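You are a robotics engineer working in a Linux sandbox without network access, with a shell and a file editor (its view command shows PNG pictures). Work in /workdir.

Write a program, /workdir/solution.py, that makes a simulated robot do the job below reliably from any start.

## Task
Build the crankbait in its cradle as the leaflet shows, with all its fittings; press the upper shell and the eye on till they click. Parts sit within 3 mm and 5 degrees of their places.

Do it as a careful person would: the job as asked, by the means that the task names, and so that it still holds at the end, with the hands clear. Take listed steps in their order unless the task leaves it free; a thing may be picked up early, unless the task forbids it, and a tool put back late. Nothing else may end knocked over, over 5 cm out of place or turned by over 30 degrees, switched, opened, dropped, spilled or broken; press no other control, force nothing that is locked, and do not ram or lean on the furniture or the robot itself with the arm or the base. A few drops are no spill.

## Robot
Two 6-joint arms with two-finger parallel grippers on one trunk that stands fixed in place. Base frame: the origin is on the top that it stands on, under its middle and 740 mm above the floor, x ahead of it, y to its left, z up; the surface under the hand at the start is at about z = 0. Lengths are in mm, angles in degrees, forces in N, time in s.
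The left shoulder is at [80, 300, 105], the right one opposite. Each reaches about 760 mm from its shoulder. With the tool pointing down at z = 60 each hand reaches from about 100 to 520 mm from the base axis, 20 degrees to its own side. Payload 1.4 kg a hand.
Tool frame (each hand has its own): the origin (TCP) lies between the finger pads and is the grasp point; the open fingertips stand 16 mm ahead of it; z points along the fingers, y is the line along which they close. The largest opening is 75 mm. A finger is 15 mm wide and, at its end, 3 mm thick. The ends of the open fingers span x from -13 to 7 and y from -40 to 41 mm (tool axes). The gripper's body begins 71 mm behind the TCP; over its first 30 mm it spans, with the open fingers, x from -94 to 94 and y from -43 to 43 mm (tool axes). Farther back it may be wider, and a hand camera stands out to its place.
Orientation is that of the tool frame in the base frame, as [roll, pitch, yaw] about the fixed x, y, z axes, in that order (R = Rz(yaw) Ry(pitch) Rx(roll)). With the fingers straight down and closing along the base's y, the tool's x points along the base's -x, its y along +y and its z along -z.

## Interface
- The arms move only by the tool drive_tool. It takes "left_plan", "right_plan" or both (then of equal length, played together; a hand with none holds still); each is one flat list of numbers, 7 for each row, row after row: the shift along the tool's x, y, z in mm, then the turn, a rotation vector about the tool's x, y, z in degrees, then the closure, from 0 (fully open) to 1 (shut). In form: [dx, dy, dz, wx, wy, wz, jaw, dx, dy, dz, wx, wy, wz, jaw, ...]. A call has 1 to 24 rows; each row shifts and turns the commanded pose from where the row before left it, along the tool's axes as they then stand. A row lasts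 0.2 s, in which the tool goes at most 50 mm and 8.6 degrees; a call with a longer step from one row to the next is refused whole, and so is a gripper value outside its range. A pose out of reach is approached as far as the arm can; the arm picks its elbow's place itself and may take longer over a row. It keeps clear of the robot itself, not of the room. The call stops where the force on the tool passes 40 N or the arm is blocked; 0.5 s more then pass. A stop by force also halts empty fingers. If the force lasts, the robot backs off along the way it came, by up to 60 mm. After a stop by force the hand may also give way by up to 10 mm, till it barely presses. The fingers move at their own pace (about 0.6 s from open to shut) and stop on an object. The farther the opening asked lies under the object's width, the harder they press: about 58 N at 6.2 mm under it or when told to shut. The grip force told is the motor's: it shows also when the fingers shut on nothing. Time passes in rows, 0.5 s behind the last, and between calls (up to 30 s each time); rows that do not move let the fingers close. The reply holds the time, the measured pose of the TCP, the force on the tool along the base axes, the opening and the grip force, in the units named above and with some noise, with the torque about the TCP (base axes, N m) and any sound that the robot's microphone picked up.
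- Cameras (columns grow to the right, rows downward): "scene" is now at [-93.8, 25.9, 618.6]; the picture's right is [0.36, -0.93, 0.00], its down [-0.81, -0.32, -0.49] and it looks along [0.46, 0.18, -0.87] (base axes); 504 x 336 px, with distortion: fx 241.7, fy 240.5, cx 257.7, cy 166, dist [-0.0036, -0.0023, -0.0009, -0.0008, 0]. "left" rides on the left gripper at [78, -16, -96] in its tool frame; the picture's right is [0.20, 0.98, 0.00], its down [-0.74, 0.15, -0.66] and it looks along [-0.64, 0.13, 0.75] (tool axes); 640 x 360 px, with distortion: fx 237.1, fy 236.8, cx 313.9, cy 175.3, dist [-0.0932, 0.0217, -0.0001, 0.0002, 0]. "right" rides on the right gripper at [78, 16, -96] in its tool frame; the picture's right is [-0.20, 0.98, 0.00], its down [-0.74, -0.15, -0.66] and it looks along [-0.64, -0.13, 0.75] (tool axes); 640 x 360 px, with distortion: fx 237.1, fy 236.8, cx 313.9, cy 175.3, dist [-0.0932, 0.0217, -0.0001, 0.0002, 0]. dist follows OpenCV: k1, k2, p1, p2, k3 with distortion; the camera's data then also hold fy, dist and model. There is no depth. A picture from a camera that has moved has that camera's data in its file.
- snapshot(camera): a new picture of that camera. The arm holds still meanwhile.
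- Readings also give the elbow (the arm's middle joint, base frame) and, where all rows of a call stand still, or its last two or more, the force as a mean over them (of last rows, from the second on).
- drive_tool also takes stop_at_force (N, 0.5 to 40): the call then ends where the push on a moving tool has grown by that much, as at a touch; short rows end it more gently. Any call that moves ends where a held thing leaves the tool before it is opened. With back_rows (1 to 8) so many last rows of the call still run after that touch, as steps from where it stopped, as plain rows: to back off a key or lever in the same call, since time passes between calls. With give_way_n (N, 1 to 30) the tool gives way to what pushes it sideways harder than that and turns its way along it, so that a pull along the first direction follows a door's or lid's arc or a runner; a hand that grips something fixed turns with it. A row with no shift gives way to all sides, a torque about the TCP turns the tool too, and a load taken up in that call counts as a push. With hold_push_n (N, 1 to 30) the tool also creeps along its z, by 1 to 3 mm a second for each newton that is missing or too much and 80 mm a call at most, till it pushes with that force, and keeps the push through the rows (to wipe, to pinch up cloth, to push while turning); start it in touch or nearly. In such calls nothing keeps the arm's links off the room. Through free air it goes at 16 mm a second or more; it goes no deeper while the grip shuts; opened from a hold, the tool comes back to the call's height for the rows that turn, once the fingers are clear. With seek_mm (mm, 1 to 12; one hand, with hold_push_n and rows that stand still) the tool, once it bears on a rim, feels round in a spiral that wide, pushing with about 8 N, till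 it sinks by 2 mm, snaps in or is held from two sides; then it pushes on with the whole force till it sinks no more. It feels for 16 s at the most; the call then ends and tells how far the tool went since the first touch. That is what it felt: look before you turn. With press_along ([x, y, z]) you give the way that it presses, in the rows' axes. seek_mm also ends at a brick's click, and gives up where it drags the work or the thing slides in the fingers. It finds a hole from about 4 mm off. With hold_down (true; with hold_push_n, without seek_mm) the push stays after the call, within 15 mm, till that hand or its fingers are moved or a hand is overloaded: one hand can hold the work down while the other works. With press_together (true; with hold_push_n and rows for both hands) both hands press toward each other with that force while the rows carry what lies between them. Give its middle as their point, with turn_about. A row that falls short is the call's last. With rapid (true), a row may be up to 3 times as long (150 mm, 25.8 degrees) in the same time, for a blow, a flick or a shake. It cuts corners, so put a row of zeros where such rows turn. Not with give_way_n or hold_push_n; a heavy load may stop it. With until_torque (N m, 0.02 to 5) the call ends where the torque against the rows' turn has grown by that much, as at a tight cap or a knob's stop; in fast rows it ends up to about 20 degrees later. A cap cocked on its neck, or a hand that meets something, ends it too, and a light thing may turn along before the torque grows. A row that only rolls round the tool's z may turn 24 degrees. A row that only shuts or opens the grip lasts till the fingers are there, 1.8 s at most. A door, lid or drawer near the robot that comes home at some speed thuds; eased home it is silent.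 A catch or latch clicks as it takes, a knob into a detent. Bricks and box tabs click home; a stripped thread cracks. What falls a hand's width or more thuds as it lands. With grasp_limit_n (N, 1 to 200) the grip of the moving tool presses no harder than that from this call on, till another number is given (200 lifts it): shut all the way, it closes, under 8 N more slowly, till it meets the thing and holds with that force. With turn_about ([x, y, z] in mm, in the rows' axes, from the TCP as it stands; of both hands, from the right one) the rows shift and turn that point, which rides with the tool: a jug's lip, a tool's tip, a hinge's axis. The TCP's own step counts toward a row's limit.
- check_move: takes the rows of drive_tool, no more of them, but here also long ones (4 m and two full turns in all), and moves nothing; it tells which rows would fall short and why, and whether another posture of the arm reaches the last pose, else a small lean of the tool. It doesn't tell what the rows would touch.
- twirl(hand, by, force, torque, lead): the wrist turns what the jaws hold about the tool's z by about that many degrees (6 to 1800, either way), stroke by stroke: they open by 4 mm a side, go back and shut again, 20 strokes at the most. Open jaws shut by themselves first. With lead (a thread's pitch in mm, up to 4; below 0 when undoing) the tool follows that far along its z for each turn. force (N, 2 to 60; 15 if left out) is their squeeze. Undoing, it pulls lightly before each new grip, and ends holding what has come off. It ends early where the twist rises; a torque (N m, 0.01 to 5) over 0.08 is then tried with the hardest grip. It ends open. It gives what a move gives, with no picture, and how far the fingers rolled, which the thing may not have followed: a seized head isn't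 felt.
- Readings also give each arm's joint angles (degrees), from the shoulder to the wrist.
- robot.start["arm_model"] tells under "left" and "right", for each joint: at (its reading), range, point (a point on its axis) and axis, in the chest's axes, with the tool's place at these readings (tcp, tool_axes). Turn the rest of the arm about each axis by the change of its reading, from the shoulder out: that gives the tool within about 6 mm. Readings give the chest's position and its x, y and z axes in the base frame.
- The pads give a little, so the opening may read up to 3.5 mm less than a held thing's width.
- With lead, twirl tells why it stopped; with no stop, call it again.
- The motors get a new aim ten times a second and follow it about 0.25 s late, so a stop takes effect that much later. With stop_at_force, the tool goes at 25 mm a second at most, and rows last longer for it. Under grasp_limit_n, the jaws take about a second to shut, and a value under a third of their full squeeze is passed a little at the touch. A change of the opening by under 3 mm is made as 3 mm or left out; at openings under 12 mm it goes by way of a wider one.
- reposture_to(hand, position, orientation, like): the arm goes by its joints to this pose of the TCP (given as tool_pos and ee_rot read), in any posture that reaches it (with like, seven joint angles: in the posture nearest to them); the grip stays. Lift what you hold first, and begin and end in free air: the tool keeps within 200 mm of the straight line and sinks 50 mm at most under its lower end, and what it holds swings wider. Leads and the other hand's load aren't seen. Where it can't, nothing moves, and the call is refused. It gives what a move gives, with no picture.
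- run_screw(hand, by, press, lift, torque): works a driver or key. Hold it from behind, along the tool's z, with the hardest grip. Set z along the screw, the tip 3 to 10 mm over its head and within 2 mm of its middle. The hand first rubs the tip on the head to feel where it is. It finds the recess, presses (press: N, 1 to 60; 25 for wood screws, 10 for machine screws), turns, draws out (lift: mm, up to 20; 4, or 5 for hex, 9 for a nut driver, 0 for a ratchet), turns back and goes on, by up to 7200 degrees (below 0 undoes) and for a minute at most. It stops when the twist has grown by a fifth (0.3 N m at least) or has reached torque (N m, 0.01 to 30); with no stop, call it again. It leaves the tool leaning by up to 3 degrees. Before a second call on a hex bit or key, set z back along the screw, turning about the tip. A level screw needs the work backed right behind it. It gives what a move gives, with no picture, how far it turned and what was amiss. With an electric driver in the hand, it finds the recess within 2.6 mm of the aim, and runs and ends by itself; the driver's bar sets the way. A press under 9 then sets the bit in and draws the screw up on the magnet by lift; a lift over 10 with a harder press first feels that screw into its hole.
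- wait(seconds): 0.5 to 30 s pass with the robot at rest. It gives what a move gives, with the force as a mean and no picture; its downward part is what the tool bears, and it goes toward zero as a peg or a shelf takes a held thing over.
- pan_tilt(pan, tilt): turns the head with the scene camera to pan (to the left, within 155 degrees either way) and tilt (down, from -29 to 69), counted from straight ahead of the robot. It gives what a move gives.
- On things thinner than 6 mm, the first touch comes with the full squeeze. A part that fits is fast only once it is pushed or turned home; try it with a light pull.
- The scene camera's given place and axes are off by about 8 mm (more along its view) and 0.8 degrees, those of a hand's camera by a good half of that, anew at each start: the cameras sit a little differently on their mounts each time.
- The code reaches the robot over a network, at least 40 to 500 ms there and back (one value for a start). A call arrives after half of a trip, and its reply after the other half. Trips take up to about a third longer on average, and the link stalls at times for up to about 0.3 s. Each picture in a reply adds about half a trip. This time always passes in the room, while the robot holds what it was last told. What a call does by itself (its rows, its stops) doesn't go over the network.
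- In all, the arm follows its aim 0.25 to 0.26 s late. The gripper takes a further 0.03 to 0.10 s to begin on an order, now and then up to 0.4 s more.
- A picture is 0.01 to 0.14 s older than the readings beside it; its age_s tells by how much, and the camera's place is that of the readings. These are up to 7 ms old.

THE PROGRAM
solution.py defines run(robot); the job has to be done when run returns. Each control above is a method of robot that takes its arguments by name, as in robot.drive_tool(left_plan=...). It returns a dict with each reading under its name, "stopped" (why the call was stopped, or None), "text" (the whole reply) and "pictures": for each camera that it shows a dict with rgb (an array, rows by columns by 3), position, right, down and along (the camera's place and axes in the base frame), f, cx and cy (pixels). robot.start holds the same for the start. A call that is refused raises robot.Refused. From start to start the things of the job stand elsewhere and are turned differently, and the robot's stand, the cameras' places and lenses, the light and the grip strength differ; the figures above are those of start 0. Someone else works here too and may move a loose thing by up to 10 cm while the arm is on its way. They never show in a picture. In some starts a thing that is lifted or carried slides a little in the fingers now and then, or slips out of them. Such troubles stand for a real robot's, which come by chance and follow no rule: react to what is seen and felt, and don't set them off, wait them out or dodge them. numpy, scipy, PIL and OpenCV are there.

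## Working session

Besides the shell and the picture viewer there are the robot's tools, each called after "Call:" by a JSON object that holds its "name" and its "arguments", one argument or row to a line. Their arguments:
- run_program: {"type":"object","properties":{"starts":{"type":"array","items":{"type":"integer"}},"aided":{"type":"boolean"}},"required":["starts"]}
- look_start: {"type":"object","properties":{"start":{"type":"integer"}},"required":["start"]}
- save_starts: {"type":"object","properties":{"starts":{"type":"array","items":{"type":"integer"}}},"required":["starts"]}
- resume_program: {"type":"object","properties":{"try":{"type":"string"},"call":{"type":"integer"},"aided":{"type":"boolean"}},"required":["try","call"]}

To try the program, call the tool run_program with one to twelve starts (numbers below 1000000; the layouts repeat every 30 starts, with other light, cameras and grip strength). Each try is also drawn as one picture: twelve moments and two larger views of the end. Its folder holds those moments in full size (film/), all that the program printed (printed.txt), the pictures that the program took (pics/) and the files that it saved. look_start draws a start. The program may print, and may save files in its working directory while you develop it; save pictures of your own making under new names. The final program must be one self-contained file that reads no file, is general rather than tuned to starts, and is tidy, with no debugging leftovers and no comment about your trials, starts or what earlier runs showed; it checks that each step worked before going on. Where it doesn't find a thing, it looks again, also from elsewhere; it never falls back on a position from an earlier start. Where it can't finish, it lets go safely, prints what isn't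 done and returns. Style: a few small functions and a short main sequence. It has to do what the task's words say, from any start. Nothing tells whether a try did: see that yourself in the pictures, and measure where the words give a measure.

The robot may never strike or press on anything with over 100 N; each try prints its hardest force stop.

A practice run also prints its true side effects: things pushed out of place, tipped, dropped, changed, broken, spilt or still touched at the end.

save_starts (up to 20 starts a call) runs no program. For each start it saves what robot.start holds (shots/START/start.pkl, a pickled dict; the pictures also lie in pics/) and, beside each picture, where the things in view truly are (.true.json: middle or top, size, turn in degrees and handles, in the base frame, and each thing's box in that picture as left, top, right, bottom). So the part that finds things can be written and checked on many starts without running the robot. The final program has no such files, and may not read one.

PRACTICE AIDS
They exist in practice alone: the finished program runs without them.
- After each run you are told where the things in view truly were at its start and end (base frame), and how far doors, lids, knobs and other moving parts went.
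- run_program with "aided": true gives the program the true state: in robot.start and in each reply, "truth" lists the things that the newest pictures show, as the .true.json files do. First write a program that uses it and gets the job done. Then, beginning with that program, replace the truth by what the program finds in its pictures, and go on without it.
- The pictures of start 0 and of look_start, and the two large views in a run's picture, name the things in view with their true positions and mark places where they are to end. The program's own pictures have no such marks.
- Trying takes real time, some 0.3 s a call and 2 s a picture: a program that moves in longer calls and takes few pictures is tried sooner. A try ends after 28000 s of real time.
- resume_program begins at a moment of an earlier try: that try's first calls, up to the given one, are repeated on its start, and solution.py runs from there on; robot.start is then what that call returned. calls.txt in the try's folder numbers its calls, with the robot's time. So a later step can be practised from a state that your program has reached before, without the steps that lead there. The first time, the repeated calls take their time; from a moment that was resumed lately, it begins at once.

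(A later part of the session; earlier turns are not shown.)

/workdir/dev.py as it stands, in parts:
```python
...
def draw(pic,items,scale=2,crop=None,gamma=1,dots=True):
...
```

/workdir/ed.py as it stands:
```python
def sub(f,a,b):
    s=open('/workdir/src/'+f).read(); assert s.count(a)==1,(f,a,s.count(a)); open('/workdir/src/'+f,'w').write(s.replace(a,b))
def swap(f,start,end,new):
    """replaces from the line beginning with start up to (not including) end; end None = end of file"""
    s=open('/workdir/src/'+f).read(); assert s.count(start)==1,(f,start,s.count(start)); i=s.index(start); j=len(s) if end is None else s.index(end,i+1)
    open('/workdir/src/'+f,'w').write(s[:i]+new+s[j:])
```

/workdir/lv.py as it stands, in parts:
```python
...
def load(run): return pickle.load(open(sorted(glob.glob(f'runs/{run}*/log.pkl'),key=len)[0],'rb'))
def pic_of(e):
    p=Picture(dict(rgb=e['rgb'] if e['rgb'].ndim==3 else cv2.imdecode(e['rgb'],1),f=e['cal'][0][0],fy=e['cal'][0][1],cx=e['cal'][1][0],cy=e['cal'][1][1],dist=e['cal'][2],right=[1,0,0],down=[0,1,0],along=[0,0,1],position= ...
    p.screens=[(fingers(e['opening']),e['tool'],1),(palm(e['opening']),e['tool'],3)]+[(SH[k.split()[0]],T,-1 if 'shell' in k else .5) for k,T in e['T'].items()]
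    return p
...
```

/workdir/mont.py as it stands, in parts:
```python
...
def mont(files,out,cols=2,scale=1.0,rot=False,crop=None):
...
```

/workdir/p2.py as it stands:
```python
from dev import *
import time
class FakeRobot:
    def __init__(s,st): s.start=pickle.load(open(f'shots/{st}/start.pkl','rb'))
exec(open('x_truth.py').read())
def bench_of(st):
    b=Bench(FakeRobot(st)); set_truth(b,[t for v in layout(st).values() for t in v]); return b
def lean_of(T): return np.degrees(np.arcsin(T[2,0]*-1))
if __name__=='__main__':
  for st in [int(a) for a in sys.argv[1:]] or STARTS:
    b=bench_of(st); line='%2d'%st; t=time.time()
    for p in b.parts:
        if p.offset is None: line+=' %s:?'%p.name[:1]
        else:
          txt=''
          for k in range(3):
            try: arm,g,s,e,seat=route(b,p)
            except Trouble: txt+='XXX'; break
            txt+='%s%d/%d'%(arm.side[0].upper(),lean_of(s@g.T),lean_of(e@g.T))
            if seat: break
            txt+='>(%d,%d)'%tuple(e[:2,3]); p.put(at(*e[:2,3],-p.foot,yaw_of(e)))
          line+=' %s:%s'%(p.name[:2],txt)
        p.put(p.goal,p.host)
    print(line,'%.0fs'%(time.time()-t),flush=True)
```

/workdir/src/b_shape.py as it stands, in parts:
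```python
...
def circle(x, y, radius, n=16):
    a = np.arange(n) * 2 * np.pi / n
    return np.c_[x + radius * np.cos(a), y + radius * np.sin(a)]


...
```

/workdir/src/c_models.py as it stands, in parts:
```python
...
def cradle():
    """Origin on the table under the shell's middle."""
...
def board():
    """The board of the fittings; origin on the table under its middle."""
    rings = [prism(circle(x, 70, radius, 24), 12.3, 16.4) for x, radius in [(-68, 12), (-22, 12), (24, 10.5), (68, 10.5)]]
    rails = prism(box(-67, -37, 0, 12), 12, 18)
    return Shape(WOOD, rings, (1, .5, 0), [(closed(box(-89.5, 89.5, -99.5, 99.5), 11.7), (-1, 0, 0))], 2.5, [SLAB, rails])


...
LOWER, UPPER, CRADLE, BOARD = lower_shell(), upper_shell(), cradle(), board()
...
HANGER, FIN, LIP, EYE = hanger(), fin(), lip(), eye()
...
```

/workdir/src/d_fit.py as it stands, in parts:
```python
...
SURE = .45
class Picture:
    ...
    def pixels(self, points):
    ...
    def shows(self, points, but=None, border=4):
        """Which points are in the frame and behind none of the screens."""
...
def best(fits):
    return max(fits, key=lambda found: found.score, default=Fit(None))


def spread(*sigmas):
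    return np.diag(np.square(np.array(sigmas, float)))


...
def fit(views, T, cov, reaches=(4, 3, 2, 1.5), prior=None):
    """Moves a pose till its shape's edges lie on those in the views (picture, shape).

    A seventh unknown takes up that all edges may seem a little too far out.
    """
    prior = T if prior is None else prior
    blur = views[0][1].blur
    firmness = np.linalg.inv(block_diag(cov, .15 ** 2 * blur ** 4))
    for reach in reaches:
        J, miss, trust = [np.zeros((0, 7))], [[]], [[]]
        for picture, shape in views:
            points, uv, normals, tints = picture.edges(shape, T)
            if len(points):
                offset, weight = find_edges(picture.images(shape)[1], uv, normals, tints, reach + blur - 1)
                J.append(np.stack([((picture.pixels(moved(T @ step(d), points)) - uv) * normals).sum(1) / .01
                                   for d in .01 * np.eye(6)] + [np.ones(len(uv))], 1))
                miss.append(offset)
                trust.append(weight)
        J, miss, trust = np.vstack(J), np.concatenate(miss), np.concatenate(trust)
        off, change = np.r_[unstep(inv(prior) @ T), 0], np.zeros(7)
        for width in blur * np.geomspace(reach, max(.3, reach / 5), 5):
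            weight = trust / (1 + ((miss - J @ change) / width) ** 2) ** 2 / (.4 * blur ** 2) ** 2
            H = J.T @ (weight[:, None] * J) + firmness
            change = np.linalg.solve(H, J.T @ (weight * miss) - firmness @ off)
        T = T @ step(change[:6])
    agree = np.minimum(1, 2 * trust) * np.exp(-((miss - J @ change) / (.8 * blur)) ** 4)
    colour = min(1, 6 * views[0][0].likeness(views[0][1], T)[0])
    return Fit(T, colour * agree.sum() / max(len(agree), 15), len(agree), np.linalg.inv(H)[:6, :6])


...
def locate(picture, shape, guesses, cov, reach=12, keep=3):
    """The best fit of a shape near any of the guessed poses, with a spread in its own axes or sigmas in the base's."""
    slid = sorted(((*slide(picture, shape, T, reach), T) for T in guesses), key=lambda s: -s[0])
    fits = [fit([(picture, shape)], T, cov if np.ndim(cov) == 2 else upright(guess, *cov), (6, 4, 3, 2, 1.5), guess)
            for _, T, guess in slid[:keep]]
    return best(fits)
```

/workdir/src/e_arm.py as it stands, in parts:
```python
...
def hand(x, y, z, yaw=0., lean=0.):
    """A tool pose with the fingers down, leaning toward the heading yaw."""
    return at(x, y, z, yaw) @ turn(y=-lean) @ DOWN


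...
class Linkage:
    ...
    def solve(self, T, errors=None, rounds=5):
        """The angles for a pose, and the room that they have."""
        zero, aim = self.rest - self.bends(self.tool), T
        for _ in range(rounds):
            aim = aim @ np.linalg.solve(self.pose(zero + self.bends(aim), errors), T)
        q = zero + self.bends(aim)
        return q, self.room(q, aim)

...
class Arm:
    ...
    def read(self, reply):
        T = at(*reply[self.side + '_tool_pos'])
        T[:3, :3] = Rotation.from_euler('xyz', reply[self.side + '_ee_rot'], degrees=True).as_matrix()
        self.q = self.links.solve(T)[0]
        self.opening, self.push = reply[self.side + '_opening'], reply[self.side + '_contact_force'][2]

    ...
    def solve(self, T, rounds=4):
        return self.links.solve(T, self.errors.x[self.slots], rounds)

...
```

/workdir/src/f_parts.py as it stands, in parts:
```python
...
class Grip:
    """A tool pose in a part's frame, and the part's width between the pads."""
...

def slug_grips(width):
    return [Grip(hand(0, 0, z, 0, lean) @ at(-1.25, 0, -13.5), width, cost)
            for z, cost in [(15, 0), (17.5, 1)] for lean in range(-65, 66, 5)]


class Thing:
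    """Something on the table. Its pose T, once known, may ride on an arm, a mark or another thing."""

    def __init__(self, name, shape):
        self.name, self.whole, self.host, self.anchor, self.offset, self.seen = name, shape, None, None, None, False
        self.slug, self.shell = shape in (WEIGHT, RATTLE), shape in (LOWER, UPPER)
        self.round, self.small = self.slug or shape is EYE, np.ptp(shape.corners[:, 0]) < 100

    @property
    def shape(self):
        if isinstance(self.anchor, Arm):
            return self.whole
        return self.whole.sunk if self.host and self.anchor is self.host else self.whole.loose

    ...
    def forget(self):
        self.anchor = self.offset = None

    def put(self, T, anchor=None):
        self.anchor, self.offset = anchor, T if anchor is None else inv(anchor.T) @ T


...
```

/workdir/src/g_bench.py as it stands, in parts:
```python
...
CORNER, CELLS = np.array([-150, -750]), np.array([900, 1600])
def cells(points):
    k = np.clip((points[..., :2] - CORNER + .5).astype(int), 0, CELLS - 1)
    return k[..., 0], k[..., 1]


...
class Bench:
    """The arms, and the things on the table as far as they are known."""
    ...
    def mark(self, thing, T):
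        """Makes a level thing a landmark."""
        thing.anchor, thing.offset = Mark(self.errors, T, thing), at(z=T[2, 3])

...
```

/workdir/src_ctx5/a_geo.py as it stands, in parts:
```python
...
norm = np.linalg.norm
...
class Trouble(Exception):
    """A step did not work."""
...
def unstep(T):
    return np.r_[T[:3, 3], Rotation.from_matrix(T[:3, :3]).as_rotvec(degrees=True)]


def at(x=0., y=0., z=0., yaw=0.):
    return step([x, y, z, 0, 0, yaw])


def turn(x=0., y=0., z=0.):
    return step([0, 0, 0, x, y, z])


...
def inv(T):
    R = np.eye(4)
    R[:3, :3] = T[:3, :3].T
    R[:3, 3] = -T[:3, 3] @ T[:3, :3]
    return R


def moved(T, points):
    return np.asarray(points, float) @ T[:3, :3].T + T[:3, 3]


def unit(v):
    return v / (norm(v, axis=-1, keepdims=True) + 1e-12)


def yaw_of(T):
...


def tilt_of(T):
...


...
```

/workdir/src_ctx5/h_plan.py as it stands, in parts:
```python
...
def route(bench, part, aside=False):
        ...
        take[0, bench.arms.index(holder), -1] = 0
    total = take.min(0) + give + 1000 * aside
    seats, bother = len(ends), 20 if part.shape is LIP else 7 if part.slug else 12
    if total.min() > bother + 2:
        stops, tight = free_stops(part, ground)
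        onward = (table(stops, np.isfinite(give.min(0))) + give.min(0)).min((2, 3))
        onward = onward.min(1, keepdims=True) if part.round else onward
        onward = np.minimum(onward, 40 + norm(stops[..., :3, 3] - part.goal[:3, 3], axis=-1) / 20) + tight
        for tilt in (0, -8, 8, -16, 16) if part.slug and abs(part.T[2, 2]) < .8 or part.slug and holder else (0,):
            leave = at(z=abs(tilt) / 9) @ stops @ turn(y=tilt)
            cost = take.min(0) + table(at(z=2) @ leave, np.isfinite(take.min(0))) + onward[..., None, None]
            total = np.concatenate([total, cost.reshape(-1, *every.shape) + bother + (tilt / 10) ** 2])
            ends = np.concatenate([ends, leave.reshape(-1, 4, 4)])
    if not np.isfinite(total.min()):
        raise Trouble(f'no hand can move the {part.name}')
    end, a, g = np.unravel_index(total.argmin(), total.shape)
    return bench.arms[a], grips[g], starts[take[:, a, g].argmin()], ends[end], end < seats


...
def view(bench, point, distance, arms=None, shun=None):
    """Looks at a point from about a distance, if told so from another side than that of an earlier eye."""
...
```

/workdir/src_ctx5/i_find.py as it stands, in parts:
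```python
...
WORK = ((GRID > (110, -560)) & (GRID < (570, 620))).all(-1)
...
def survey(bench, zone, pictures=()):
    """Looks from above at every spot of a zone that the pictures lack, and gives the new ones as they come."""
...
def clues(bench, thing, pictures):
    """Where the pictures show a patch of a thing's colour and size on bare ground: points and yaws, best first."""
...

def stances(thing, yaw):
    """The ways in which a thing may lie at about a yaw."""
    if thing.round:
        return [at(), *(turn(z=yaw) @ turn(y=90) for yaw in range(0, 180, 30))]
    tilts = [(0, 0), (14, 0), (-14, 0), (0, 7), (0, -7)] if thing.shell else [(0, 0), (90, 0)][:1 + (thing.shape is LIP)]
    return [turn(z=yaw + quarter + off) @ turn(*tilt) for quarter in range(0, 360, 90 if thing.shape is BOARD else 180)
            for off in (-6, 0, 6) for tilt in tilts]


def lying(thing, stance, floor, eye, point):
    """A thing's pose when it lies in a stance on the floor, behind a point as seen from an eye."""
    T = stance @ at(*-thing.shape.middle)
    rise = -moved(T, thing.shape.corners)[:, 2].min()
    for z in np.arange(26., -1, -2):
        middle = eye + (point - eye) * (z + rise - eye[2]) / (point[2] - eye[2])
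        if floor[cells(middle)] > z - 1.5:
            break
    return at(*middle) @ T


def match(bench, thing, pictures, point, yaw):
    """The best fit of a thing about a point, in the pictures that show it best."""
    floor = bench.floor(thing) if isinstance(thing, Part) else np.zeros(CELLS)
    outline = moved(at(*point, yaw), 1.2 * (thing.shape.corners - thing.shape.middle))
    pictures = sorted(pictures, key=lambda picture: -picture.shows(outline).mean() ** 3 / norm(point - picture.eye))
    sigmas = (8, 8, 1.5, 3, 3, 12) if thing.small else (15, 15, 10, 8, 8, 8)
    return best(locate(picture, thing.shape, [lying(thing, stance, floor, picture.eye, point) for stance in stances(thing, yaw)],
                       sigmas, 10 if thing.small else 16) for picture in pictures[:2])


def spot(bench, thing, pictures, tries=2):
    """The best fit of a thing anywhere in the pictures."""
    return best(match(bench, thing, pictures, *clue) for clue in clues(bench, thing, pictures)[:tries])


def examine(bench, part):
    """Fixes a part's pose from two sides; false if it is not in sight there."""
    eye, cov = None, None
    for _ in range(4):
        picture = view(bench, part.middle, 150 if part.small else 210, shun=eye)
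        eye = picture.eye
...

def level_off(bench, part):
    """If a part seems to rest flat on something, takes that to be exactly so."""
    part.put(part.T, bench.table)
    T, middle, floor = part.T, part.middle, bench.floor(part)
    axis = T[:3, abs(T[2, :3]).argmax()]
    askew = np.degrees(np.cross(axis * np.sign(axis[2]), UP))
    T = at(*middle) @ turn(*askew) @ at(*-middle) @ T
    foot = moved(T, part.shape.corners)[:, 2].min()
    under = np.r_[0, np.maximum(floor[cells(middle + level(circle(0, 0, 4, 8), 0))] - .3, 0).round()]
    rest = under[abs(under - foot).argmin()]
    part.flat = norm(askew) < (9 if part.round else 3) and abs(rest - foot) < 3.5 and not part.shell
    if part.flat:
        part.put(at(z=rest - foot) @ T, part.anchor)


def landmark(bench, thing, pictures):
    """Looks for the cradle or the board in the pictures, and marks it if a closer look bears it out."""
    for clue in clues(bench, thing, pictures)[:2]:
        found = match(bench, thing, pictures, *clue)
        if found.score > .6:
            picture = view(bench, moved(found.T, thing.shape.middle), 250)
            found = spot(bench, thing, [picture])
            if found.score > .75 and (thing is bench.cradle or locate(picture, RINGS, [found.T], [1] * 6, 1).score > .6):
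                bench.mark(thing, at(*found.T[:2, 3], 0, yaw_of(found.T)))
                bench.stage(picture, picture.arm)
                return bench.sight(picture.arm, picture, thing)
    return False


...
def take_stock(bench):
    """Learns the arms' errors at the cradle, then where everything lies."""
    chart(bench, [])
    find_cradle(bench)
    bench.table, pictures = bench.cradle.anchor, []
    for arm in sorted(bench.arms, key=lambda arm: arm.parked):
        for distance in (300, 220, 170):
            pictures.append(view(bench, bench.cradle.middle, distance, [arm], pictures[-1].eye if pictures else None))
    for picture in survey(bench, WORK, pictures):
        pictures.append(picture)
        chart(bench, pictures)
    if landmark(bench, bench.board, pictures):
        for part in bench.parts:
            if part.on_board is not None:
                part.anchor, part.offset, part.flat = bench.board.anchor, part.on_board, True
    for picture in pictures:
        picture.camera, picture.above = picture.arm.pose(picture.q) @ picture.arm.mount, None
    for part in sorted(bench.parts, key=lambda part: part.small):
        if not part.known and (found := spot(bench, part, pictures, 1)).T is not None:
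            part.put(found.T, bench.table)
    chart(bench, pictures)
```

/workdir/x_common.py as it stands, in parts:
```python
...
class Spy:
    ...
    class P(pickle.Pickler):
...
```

```bash
cd /workdir && python3 - <<'E'
from ed import *
swap('f_parts.py','def slug_grips(width):','class Thing:','''def slug_grips(width):
    return [Grip(hand(0, 0, z, 0, lean) @ at(-1.25, 0, -13.5), width, cost)
            for z, leans, cost in [(15, range(-65, 66, 5), 0), (17.5, range(-65, 66, 5), 1), (14, (-110, -90, 90, 110), 4)]
            for lean in leans]


''')
sub('h_plan.py','''        for tilt in (0, -8, 8, -16, 16) if part.slug and abs(part.T[2, 2]) < .8 or part.slug and holder else (0,):
            leave = at(z=abs(tilt) / 9) @ stops @ turn(y=tilt)
''','''        for tilt in (0, -8, 8, -16, 16, 90) if part.slug and (holder or abs(part.T[2, 2]) < .8) else (0,):
            if (tilt / 10) ** 2 + bother > total.min():
                break
            leave = at(z=part.foot - moved(turn(y=tilt), part.shape.corners)[:, 2].min()) @ stops @ turn(y=tilt)
''')
swap('i_find.py','def stances(thing, yaw):','def level_off','''def stances(thing, yaw):
    """The ways in which a thing may lie at about a yaw, in one list for each side that it may rest on."""
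    if thing.round:
        return [[at()], [turn(z=yaw) @ turn(y=90) for yaw in range(0, 180, 30)]]
    sides = [[(0, 0), (14, 0), (-14, 0), (0, 7), (0, -7)]] if thing.shell else [[(0, 0)], [(90, 0)]][:1 + (thing.shape is LIP)]
    return [[turn(z=yaw + quarter + off) @ turn(*tilt) for quarter in range(0, 360, 90 if thing.shape is BOARD else 180)
             for off in (-6, 0, 6) for tilt in tilts] for tilts in sides]


def lying(thing, stance, floor, eye, point):
    """A thing's pose when it lies in a stance on the floor, behind a point as seen from an eye."""
    T = stance @ at(*-thing.shape.middle)
    rise = -moved(T, thing.shape.corners)[:, 2].min()
    for z in np.arange(26., -1, -2):
        middle = eye + (point - eye) * (z + rise - eye[2]) / (point[2] - eye[2])
        if floor[cells(middle)] > z - 1.5:
            break
    return at(*middle) @ T


def match(bench, thing, pictures, point, yaw):
    """The fits of a thing about a point, in the two pictures that show it best, unless another part is known there."""
    floor = bench.floor(thing) if isinstance(thing, Part) else np.zeros(CELLS)
    outline = moved(at(*point, yaw), 1.2 * (thing.shape.corners - thing.shape.middle))
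    pictures = sorted(pictures, key=lambda picture: -picture.shows(outline).mean() ** 3 / norm(point - picture.eye))
    sigmas, reach = ((8, 8, 6, 3, 3, 12), 14) if thing.small else ((15, 15, 10, 8, 8, 8), 16)
    fits = [locate(picture, thing.shape, [lying(thing, stance, floor, picture.eye, point) for stance in side], sigmas, reach)
            for picture in pictures[:2] for side in stances(thing, yaw)]
    others = [other.middle for other in bench.parts if other.known and other.small and other is not thing]
    return [found for found in fits if found.score > SURE
            and not (thing.small and any(norm(moved(found.T, thing.shape.middle) - other) < 9 for other in others))]


def spot(bench, thing, pictures, tries=2):
    """The fits of a thing anywhere in the pictures."""
    return [found for clue in clues(bench, thing, pictures)[:tries] for found in match(bench, thing, pictures, *clue)]


def sightings(bench, part, picture):
    """The poses that a picture allows for a part: near the one it had or, failing that, elsewhere."""
    fits = [locate(picture, part.shape, [part.T], (5, 5, 5, 6, 6, 8), 16)]
    if best(fits).score < (.55 if part.anchor is part.host else .9):
        fits += match(bench, part, [picture], part.middle, yaw_of(part.T))
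    if best(fits).score < .62 and part.anchor is not part.host:
        fits += spot(bench, part, [picture])
    return [found for found in fits if found.score > max(SURE, best(fits).score - .25)]


def confirm(picture, part, first):
    """How well a picture from another side bears out a fit."""
    cov = 2 * first.cov + spread(.7, .7, .7, .5, .5, .5)
    found = locate(picture, part.shape, [first.T], cov, 20 if part.small else 12)
    change = unstep(inv(first.T) @ found.T)
    found.score = np.sqrt(found.score * first.score) - change @ np.linalg.solve(cov, change) / 500
    return found


def examine(bench, part):
    """Fixes a part's pose from two sides; false if it is not in sight there."""
    eye, fits = None, []
    for _ in range(4):
        picture = view(bench, part.middle, 150 if part.small else 210, shun=eye)
        found = best(confirm(picture, part, first) for first in fits)
        if found.score > (.65 if part.slug else .5):
            part.put(found.T, part.anchor)
            return True
        eye, fits = picture.eye, sightings(bench, part, picture)
        if fits:
            part.put(best(fits).T, part.anchor)
    return False


def candidates(bench, part):
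    """Poses in which to look for a part: the one it had, then those that a new survey shows."""
    if part.anchor is part.host:
        yield part.T
        part.put(part.goal, bench.table)
    if part.known:
        yield part.T
    part.forget()
    pictures = list(survey(bench, WORK))
    fits = [best(match(bench, part, pictures, *clue)) for clue in clues(bench, part, pictures)[:6]]
    yield from [found.T for found in sorted(fits, key=lambda found: -found.score)[:3] if found.score]


def find(bench, part):
    """Makes sure where a part lies, and how."""
    for T in candidates(bench, part):
        part.put(T, part.anchor or bench.table)
        if examine(bench, part):
            return
    for other in bench.parts:
        if other.whole is part.whole and not other.placed:
            other.forget()
    raise Trouble(f'the {part.name} is not to be found')


''')
sub('i_find.py','circle(0, 0, 4, 8), 0))] - .3','circle(0, 0, 12, 12), 0))] - .3')
sub('i_find.py','''        found = match(bench, thing, pictures, *clue)
        if found.score > .6:''','''        found = best(match(bench, thing, pictures, *clue))
        if found.score > .6:''')
sub('i_find.py','found = spot(bench, thing, [picture])\n            if found.score > .75','found = best(spot(bench, thing, [picture]))\n            if found.score > .75')
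sub('i_find.py','(found := spot(bench, part, pictures, 1)).T is not None:','(found := best(spot(bench, part, pictures, 3 if part.small else 1))).score:')
sub('d_fit.py','colour = min(1, 6 * views','colour = min(1, 6 / blur ** 2 * views')
E
cat f2.py
```

```text
from f1 import *
from p2 import FakeRobot
ims=[]
for run in [RUNS[int(a)] for a in sys.argv[1:]] or RUNS:
    st=int(run.split('start')[1]); E,P,T=survey_of(run); b=Bench(FakeRobot(st)); t0=time.time(); line='%2d'%st
    for p in P: p.screens=p.screens[:2]
    chart(b,P)
    def rep(th,f,name):
        global line
        if f.T is None: line+=' %s:NONE'%th.name[:2]; return
        th.put(f.T); L=T.get(name,[]); t=min(L,key=lambda t:norm(t['centre']-th.middle)); d=norm((t['centre']-th.middle)[:2]); dz=(th.middle-t['centre'])[2]
        a=(wrap(2*(tilt_of(f.T)-t['tilt']))/2) if th.slug else wrap(yaw_of(f.T)-t['yaw'])
        line+=' %s:%.2f/%d,%d,%d%s'%(th.name[:2],f.score,d,dz,a,'!!' if d>22 or abs(a)>15 else '')
        if th.name[-1]!='2' and th.name[0] in 'wrb': line+='['+' '.join('%d/%d%s'%(99*g.strength,99*g.score,'*' if min(norm((t['centre']-moved(g.T,th.shape.middle))[:2]) for t in L)<22 else '') for g in th.fits)+']'
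    rep(b.cradle,spot(b,b.cradle,P,1),'lure cradle'); rep(b.board,spot(b,b.board,P,2),'lure fittings board')
    for p in b.parts:
        if p.on_board is not None: p.put(b.board.T@p.on_board)
    chart(b,P)
    for p in sorted(b.parts,key=lambda p:p.slug):
        if p.on_board is None: rep(p,spot(b,p,P,4 if p.slug else 1),NAMES.get(p.name) or NAMES[p.name[:-2]])
    chart(b,P); print(line,'%.0fs'%(time.time()-t0),flush=True)
    ims.append(np.dstack([np.clip(x,0,255) for x in(b.clutter*6,b.clutter,b.solid()*8)]).astype(np.uint8)[::-2,::-2].copy())
mont(ims[:4],'v/a.png',2)
```

```bash
cd /workdir && python3 - <<'E'
from ed import *
swap('i_find.py','def sightings(bench, part, picture):','def confirm','''def sightings(bench, part, picture):
    """The poses that a picture allows for a part: near the one it had or, if it is loose, elsewhere."""
    fits = [locate(picture, part.shape, [part.T], (5, 5, 5, 6, 6, 8), 16)]
    if part.anchor is not part.host and best(fits).score < .9:
        fits += match(bench, part, [picture], part.middle, yaw_of(part.T))
        if best(fits).score < .62:
            fits += spot(bench, part, [picture])
    return [found for found in fits if found.score > max(SURE, best(fits).score - .25)]


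''')
swap('i_find.py','def examine(bench, part):','def candidates','''def examine(bench, part):
    """Fixes a part's pose from two sides; false if it is not in sight there."""
    eye, fits = None, []
    for count in range(4):
        picture = view(bench, part.middle, 150 if part.small else 210, shun=eye)
        found = best(confirm(picture, part, first) for first in fits)
        if found.score > (.65 if part.slug else .5):
            part.put(found.T, part.anchor)
            return True
        eye, fits = picture.eye, sightings(bench, part, picture)
        if fits:
            part.put(best(fits).T, part.anchor)
        elif count:
            break
    return False


''')
E
cat > w7.py <<'E'
from lv import *
from p2 import FakeRobot
import dev,collections,time
D=pickle.load(open('ds.pkl','rb')); G=collections.defaultdict(list); rng=np.random.default_rng(0)
for i,o in enumerate(D):
    if o['d']<200 and o['name']==sys.argv[1]: G[o['run'],tuple(np.round(moved(o['T'],[0,0,10])[:2]/25))].append((i,o))
for key,L in G.items():
    for (i,a),(j,b) in zip(L,L[1:]):
        c=moved(a['T'],[0,0,10]); P=[pic_of(a['e']),pic_of(b['e'])]
        ang=np.degrees(np.arccos(unit(c-P[0].eye)@unit(c-P[1].eye)))
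        if ang<15: continue
        B=Bench(FakeRobot(0)); B.boards=np.zeros(CELLS//2,bool); B.mark(B.cradle,at(-100,800)); B.table=B.cradle.anchor
        if a['board'] is not None: B.board.put(a['board'])
        part=B.parts[1 if a['name']=='ballast' else 3]; part.put(at(*c[:2]+rng.normal(0,3,2),rng.choice([0,12])),B.table)
        it=itertools.cycle(P); n=[0]
        def fake(*a,**k): n[0]+=1; return next(it)
        dev.view=fake; t=time.time(); ok=examine(B,part); z=part.middle[2]; level_off(B,part)
        good=ok and part.flat and (abs(part.T[2,2])<.5)==a['lie'] and abs(part.middle[2]-c[2])<1
        print(i,j,key[0][9:],'ang %d'%ang,'lie' if a['lie'] else 'std',a['floor'],ok,n[0],(part.middle-c).round(1),'rawdz %.1f'%(z-c[2]),'ax %d'%(np.degrees(np.arccos(min(1,abs(part.T[:3,2]@a['T'][:3,2]))))),'%.1fs'%(time.time()-t),'' if good else '<<<<<')
E
python3 w7.py ballast > o1.txt 2>&1 & python3 w7.py rattle > o2.txt 2>&1; wait; cat o1.txt; grep -c . o2.txt; grep '<<<\|Error' o2.txt
```

```text
6 7 0 ang 45 lie 0 True 2 [-1.   2.5 -0.1] rawdz 0.2 ax 6 0.7s 
7 8 0 ang 46 lie 0 True 2 [-0.3  2.1 -0.1] rawdz -0.6 ax 1 0.8s 
8 9 0 ang 45 lie 0 True 2 [-0.5  2.5 -0.1] rawdz -0.4 ax 0 0.8s 
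9 12 0 ang 45 lie 0 True 2 [-0.8  3.  -0.1] rawdz -0.3 ax 0 0.6s 
15 16 0 ang 41 lie 0 True 2 [-0.7  2.5 -0.1] rawdz -1.3 ax 0 0.7s 
16 17 0 ang 41 lie 0 True 2 [-0.5  2.  -0.1] rawdz -0.2 ax 0 0.6s 
17 18 0 ang 37 lie 0 True 2 [-0.4  2.2 -0.1] rawdz -0.6 ax 2 0.7s 
18 21 0 ang 32 lie 0 True 2 [-0.1  1.8 -0.1] rawdz 0.8 ax 1 0.6s 
23 25 0 ang 35 std 12 True 2 [1.6 2.1 0. ] rawdz -1.0 ax 0 0.2s 
25 27 0 ang 27 std 12 True 2 [6.9 1.  0. ] rawdz -1.1 ax 0 0.2s 
31 33 0 ang 54 lie 0 True 2 [ 0.   1.8 -0.1] rawdz 0.1 ax 3 0.6s 
33 34 0 ang 24 lie 0 True 2 [-2.8  2.5  5.3] rawdz 5.3 ax 0 0.7s <<<<<
34 35 0 ang 36 lie 0 True 2 [-0.4  3.9 -0.1] rawdz 3.1 ax 2 0.7s 
35 36 0 ang 41 lie 0 True 2 [-0.8  1.4 -0.1] rawdz 0.6 ax 2 0.7s 
48 50 1 ang 16 std 0 True 2 [-2.2  0.4  0. ] rawdz -0.2 ax 0 0.2s 
50 52 1 ang 31 std 0 True 2 [-0.3  1.7  0. ] rawdz -0.9 ax 0 0.2s 
67 69 2 ang 31 std 12 True 2 [ 2.9 -0.4  0. ] rawdz -2.1 ax 0 0.2s 
69 71 2 ang 28 std 12 True 2 [ 3.9 -0.7  0. ] rawdz -3.2 ax 0 0.2s 
71 74 2 ang 29 std 12 True 2 [ 2.8 -0.7  0. ] rawdz -2.5 ax 0 0.2s 
74 76 2 ang 31 std 12 True 2 [ 0.3 -0.1  0. ] rawdz -2.6 ax 0 0.2s 
68 70 2 ang 31 std 12 True 2 [ 2.  -1.3  0. ] rawdz -2.5 ax 0 0.2s 
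70 72 2 ang 28 std 12 True 2 [ 3.  -1.5 -3.5] rawdz -3.5 ax 1 0.1s <<<<<
72 75 2 ang 30 std 12 True 2 [ 1.8 -1.6  0. ] rawdz -3.3 ax 0 0.1s 
75 77 2 ang 32 std 12 True 2 [-1.2 -0.7  0. ] rawdz -2.9 ax 0 0.1s 
91 92 4 ang 42 std 0 True 2 [2.3 4.9 0. ] rawdz 0.2 ax 0 0.1s 
92 93 4 ang 44 std 0 True 2 [2.1 2.9 0. ] rawdz -0.4 ax 0 0.1s 
93 94 4 ang 25 std 0 True 2 [1.8 3.2 0. ] rawdz -0.3 ax 0 0.1s 
94 96 4 ang 38 std 0 True 2 [2.3 3.1 0. ] rawdz -0.5 ax 0 0.2s 
97 99 4 ang 55 std 12 True 2 [5.8 2.9 0. ] rawdz 0.2 ax 0 0.7s 
99 100 4 ang 24 std 12 True 2 [4.1 2.7 0. ] rawdz -1.1 ax 0 0.2s 
115 116 5 ang 34 std 0 True 2 [-0.2  0.4  0. ] rawdz 1.3 ax 0 0.2s 
116 118 5 ang 30 std 0 True 2 [ 0.2 -1.4  0. ] rawdz -0.3 ax 0 0.2s 
120 121 5 ang 34 std 0 True 2 [ 0.8 -1.2  0. ] rawdz -0.8 ax 0 0.2s 
121 122 5 ang 47 std 0 True 2 [ 0.4 -0.7  0. ] rawdz 0.0 ax 0 0.2s 
148 154 6 ang 18 std 0 True 2 [-2.2 -0.2  0. ] rawdz 0.7 ax 0 0.2s 
154 155 6 ang 37 std 0 True 2 [-1.2 -1.   0. ] rawdz -0.1 ax 0 0.2s 
155 156 6 ang 35 std 0 True 2 [-2.2 -1.3  0. ] rawdz 1.4 ax 0 0.2s 
156 158 6 ang 44 std 0 True 2 [-2.  -1.5  0. ] rawdz 1.0 ax 0 0.2s 
149 151 6 ang 25 std 12 True 2 [-1.4  1.2  0. ] rawdz -0.7 ax 0 0.2s 
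183 184 3 ang 37 std 0 True 2 [-2.3  6.  -3.7] rawdz -3.7 ax 3 0.2s <<<<<
187 188 3 ang 36 std 12 True 2 [-1.8  0.2  0. ] rawdz -0.8 ax 0 0.1s 
189 190 3 ang 43 std 12 True 2 [-1.7  0.9  0. ] rawdz -1.0 ax 0 0.2s 
190 191 3 ang 33 std 12 True 2 [-1.5  1.9  0. ] rawdz -0.5 ax 0 0.2s 
191 193 3 ang 31 std 12 True 2 [-6.2  3.1  0. ] rawdz -0.9 ax 0 0.2s 
216 217 9 ang 37 std 0 True 2 [ 0.5 -1.3  0. ] rawdz -1.2 ax 0 0.2s 
217 219 9 ang 42 std 0 True 2 [ 1.1 -0.   0. ] rawdz 1.3 ax 0 0.1s 
231 233 9 ang 42 std 0 True 2 [0.6 1.5 0. ] rawdz 1.7 ax 0 0.2s 
233 235 9 ang 38 std 0 True 2 [ 1.1 -1.6  0. ] rawdz 0.5 ax 0 0.1s 
224 225 9 ang 34 lie 0 True 2 [ 0.7 -0.2 -0.1] rawdz -1.2 ax 2 0.5s 
225 226 9 ang 36 lie 0 True 2 [ 1.5 -0.1 -0.1] rawdz -1.7 ax 4 0.5s 
226 227 9 ang 35 lie 0 True 2 [ 1.5 -0.1 -0.1] rawdz -0.7 ax 3 0.4s 
227 229 9 ang 43 lie 0 True 2 [ 1.   0.5 -0.1] rawdz -1.3 ax 4 0.5s 
35
214 232 9 ang 50 std 12 True 3 [ 65.3 -94.  -10.5] rawdz -10.5 ax 88 1.9s <<<<<
```

```bash
cd /workdir && python3 - <<'E'
from ed import *
sub('i_find.py','abs(rest - foot) < 3.5 and','abs(rest - foot) < (6 if part.slug else 3.5) and')
E
cat > w8.py <<'E'
s=open('w7.py').read().replace("        if ang<15: continue","        if i!=214: continue")
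s+='''        mont([draw(p,[(part.shape,part.T)],3,(p.pixels(m),120,90),.8) for m in (part.middle,c) for p in P],'v/a.png',4)
        for p in P: print([(round(f.score,2),f.T[:3,3].round(),round(tilt_of(f.T))) for f in match(B,part,[p],c,0)])
'''
exec(s)
E
python3 w8.py rattle
```

```text
214 232 9 ang 50 std 12 True 3 [ 65.3 -94.  -16.5] rawdz -10.5 ax 89 1.7s <<<<<
[(np.float64(0.54), array([ 344., -194.,   -2.]), 1)]
[(np.float64(0.86), array([ 345., -193.,   14.]), 3), (np.float64(0.75), array([ 328., -185.,   17.]), 91)]
```

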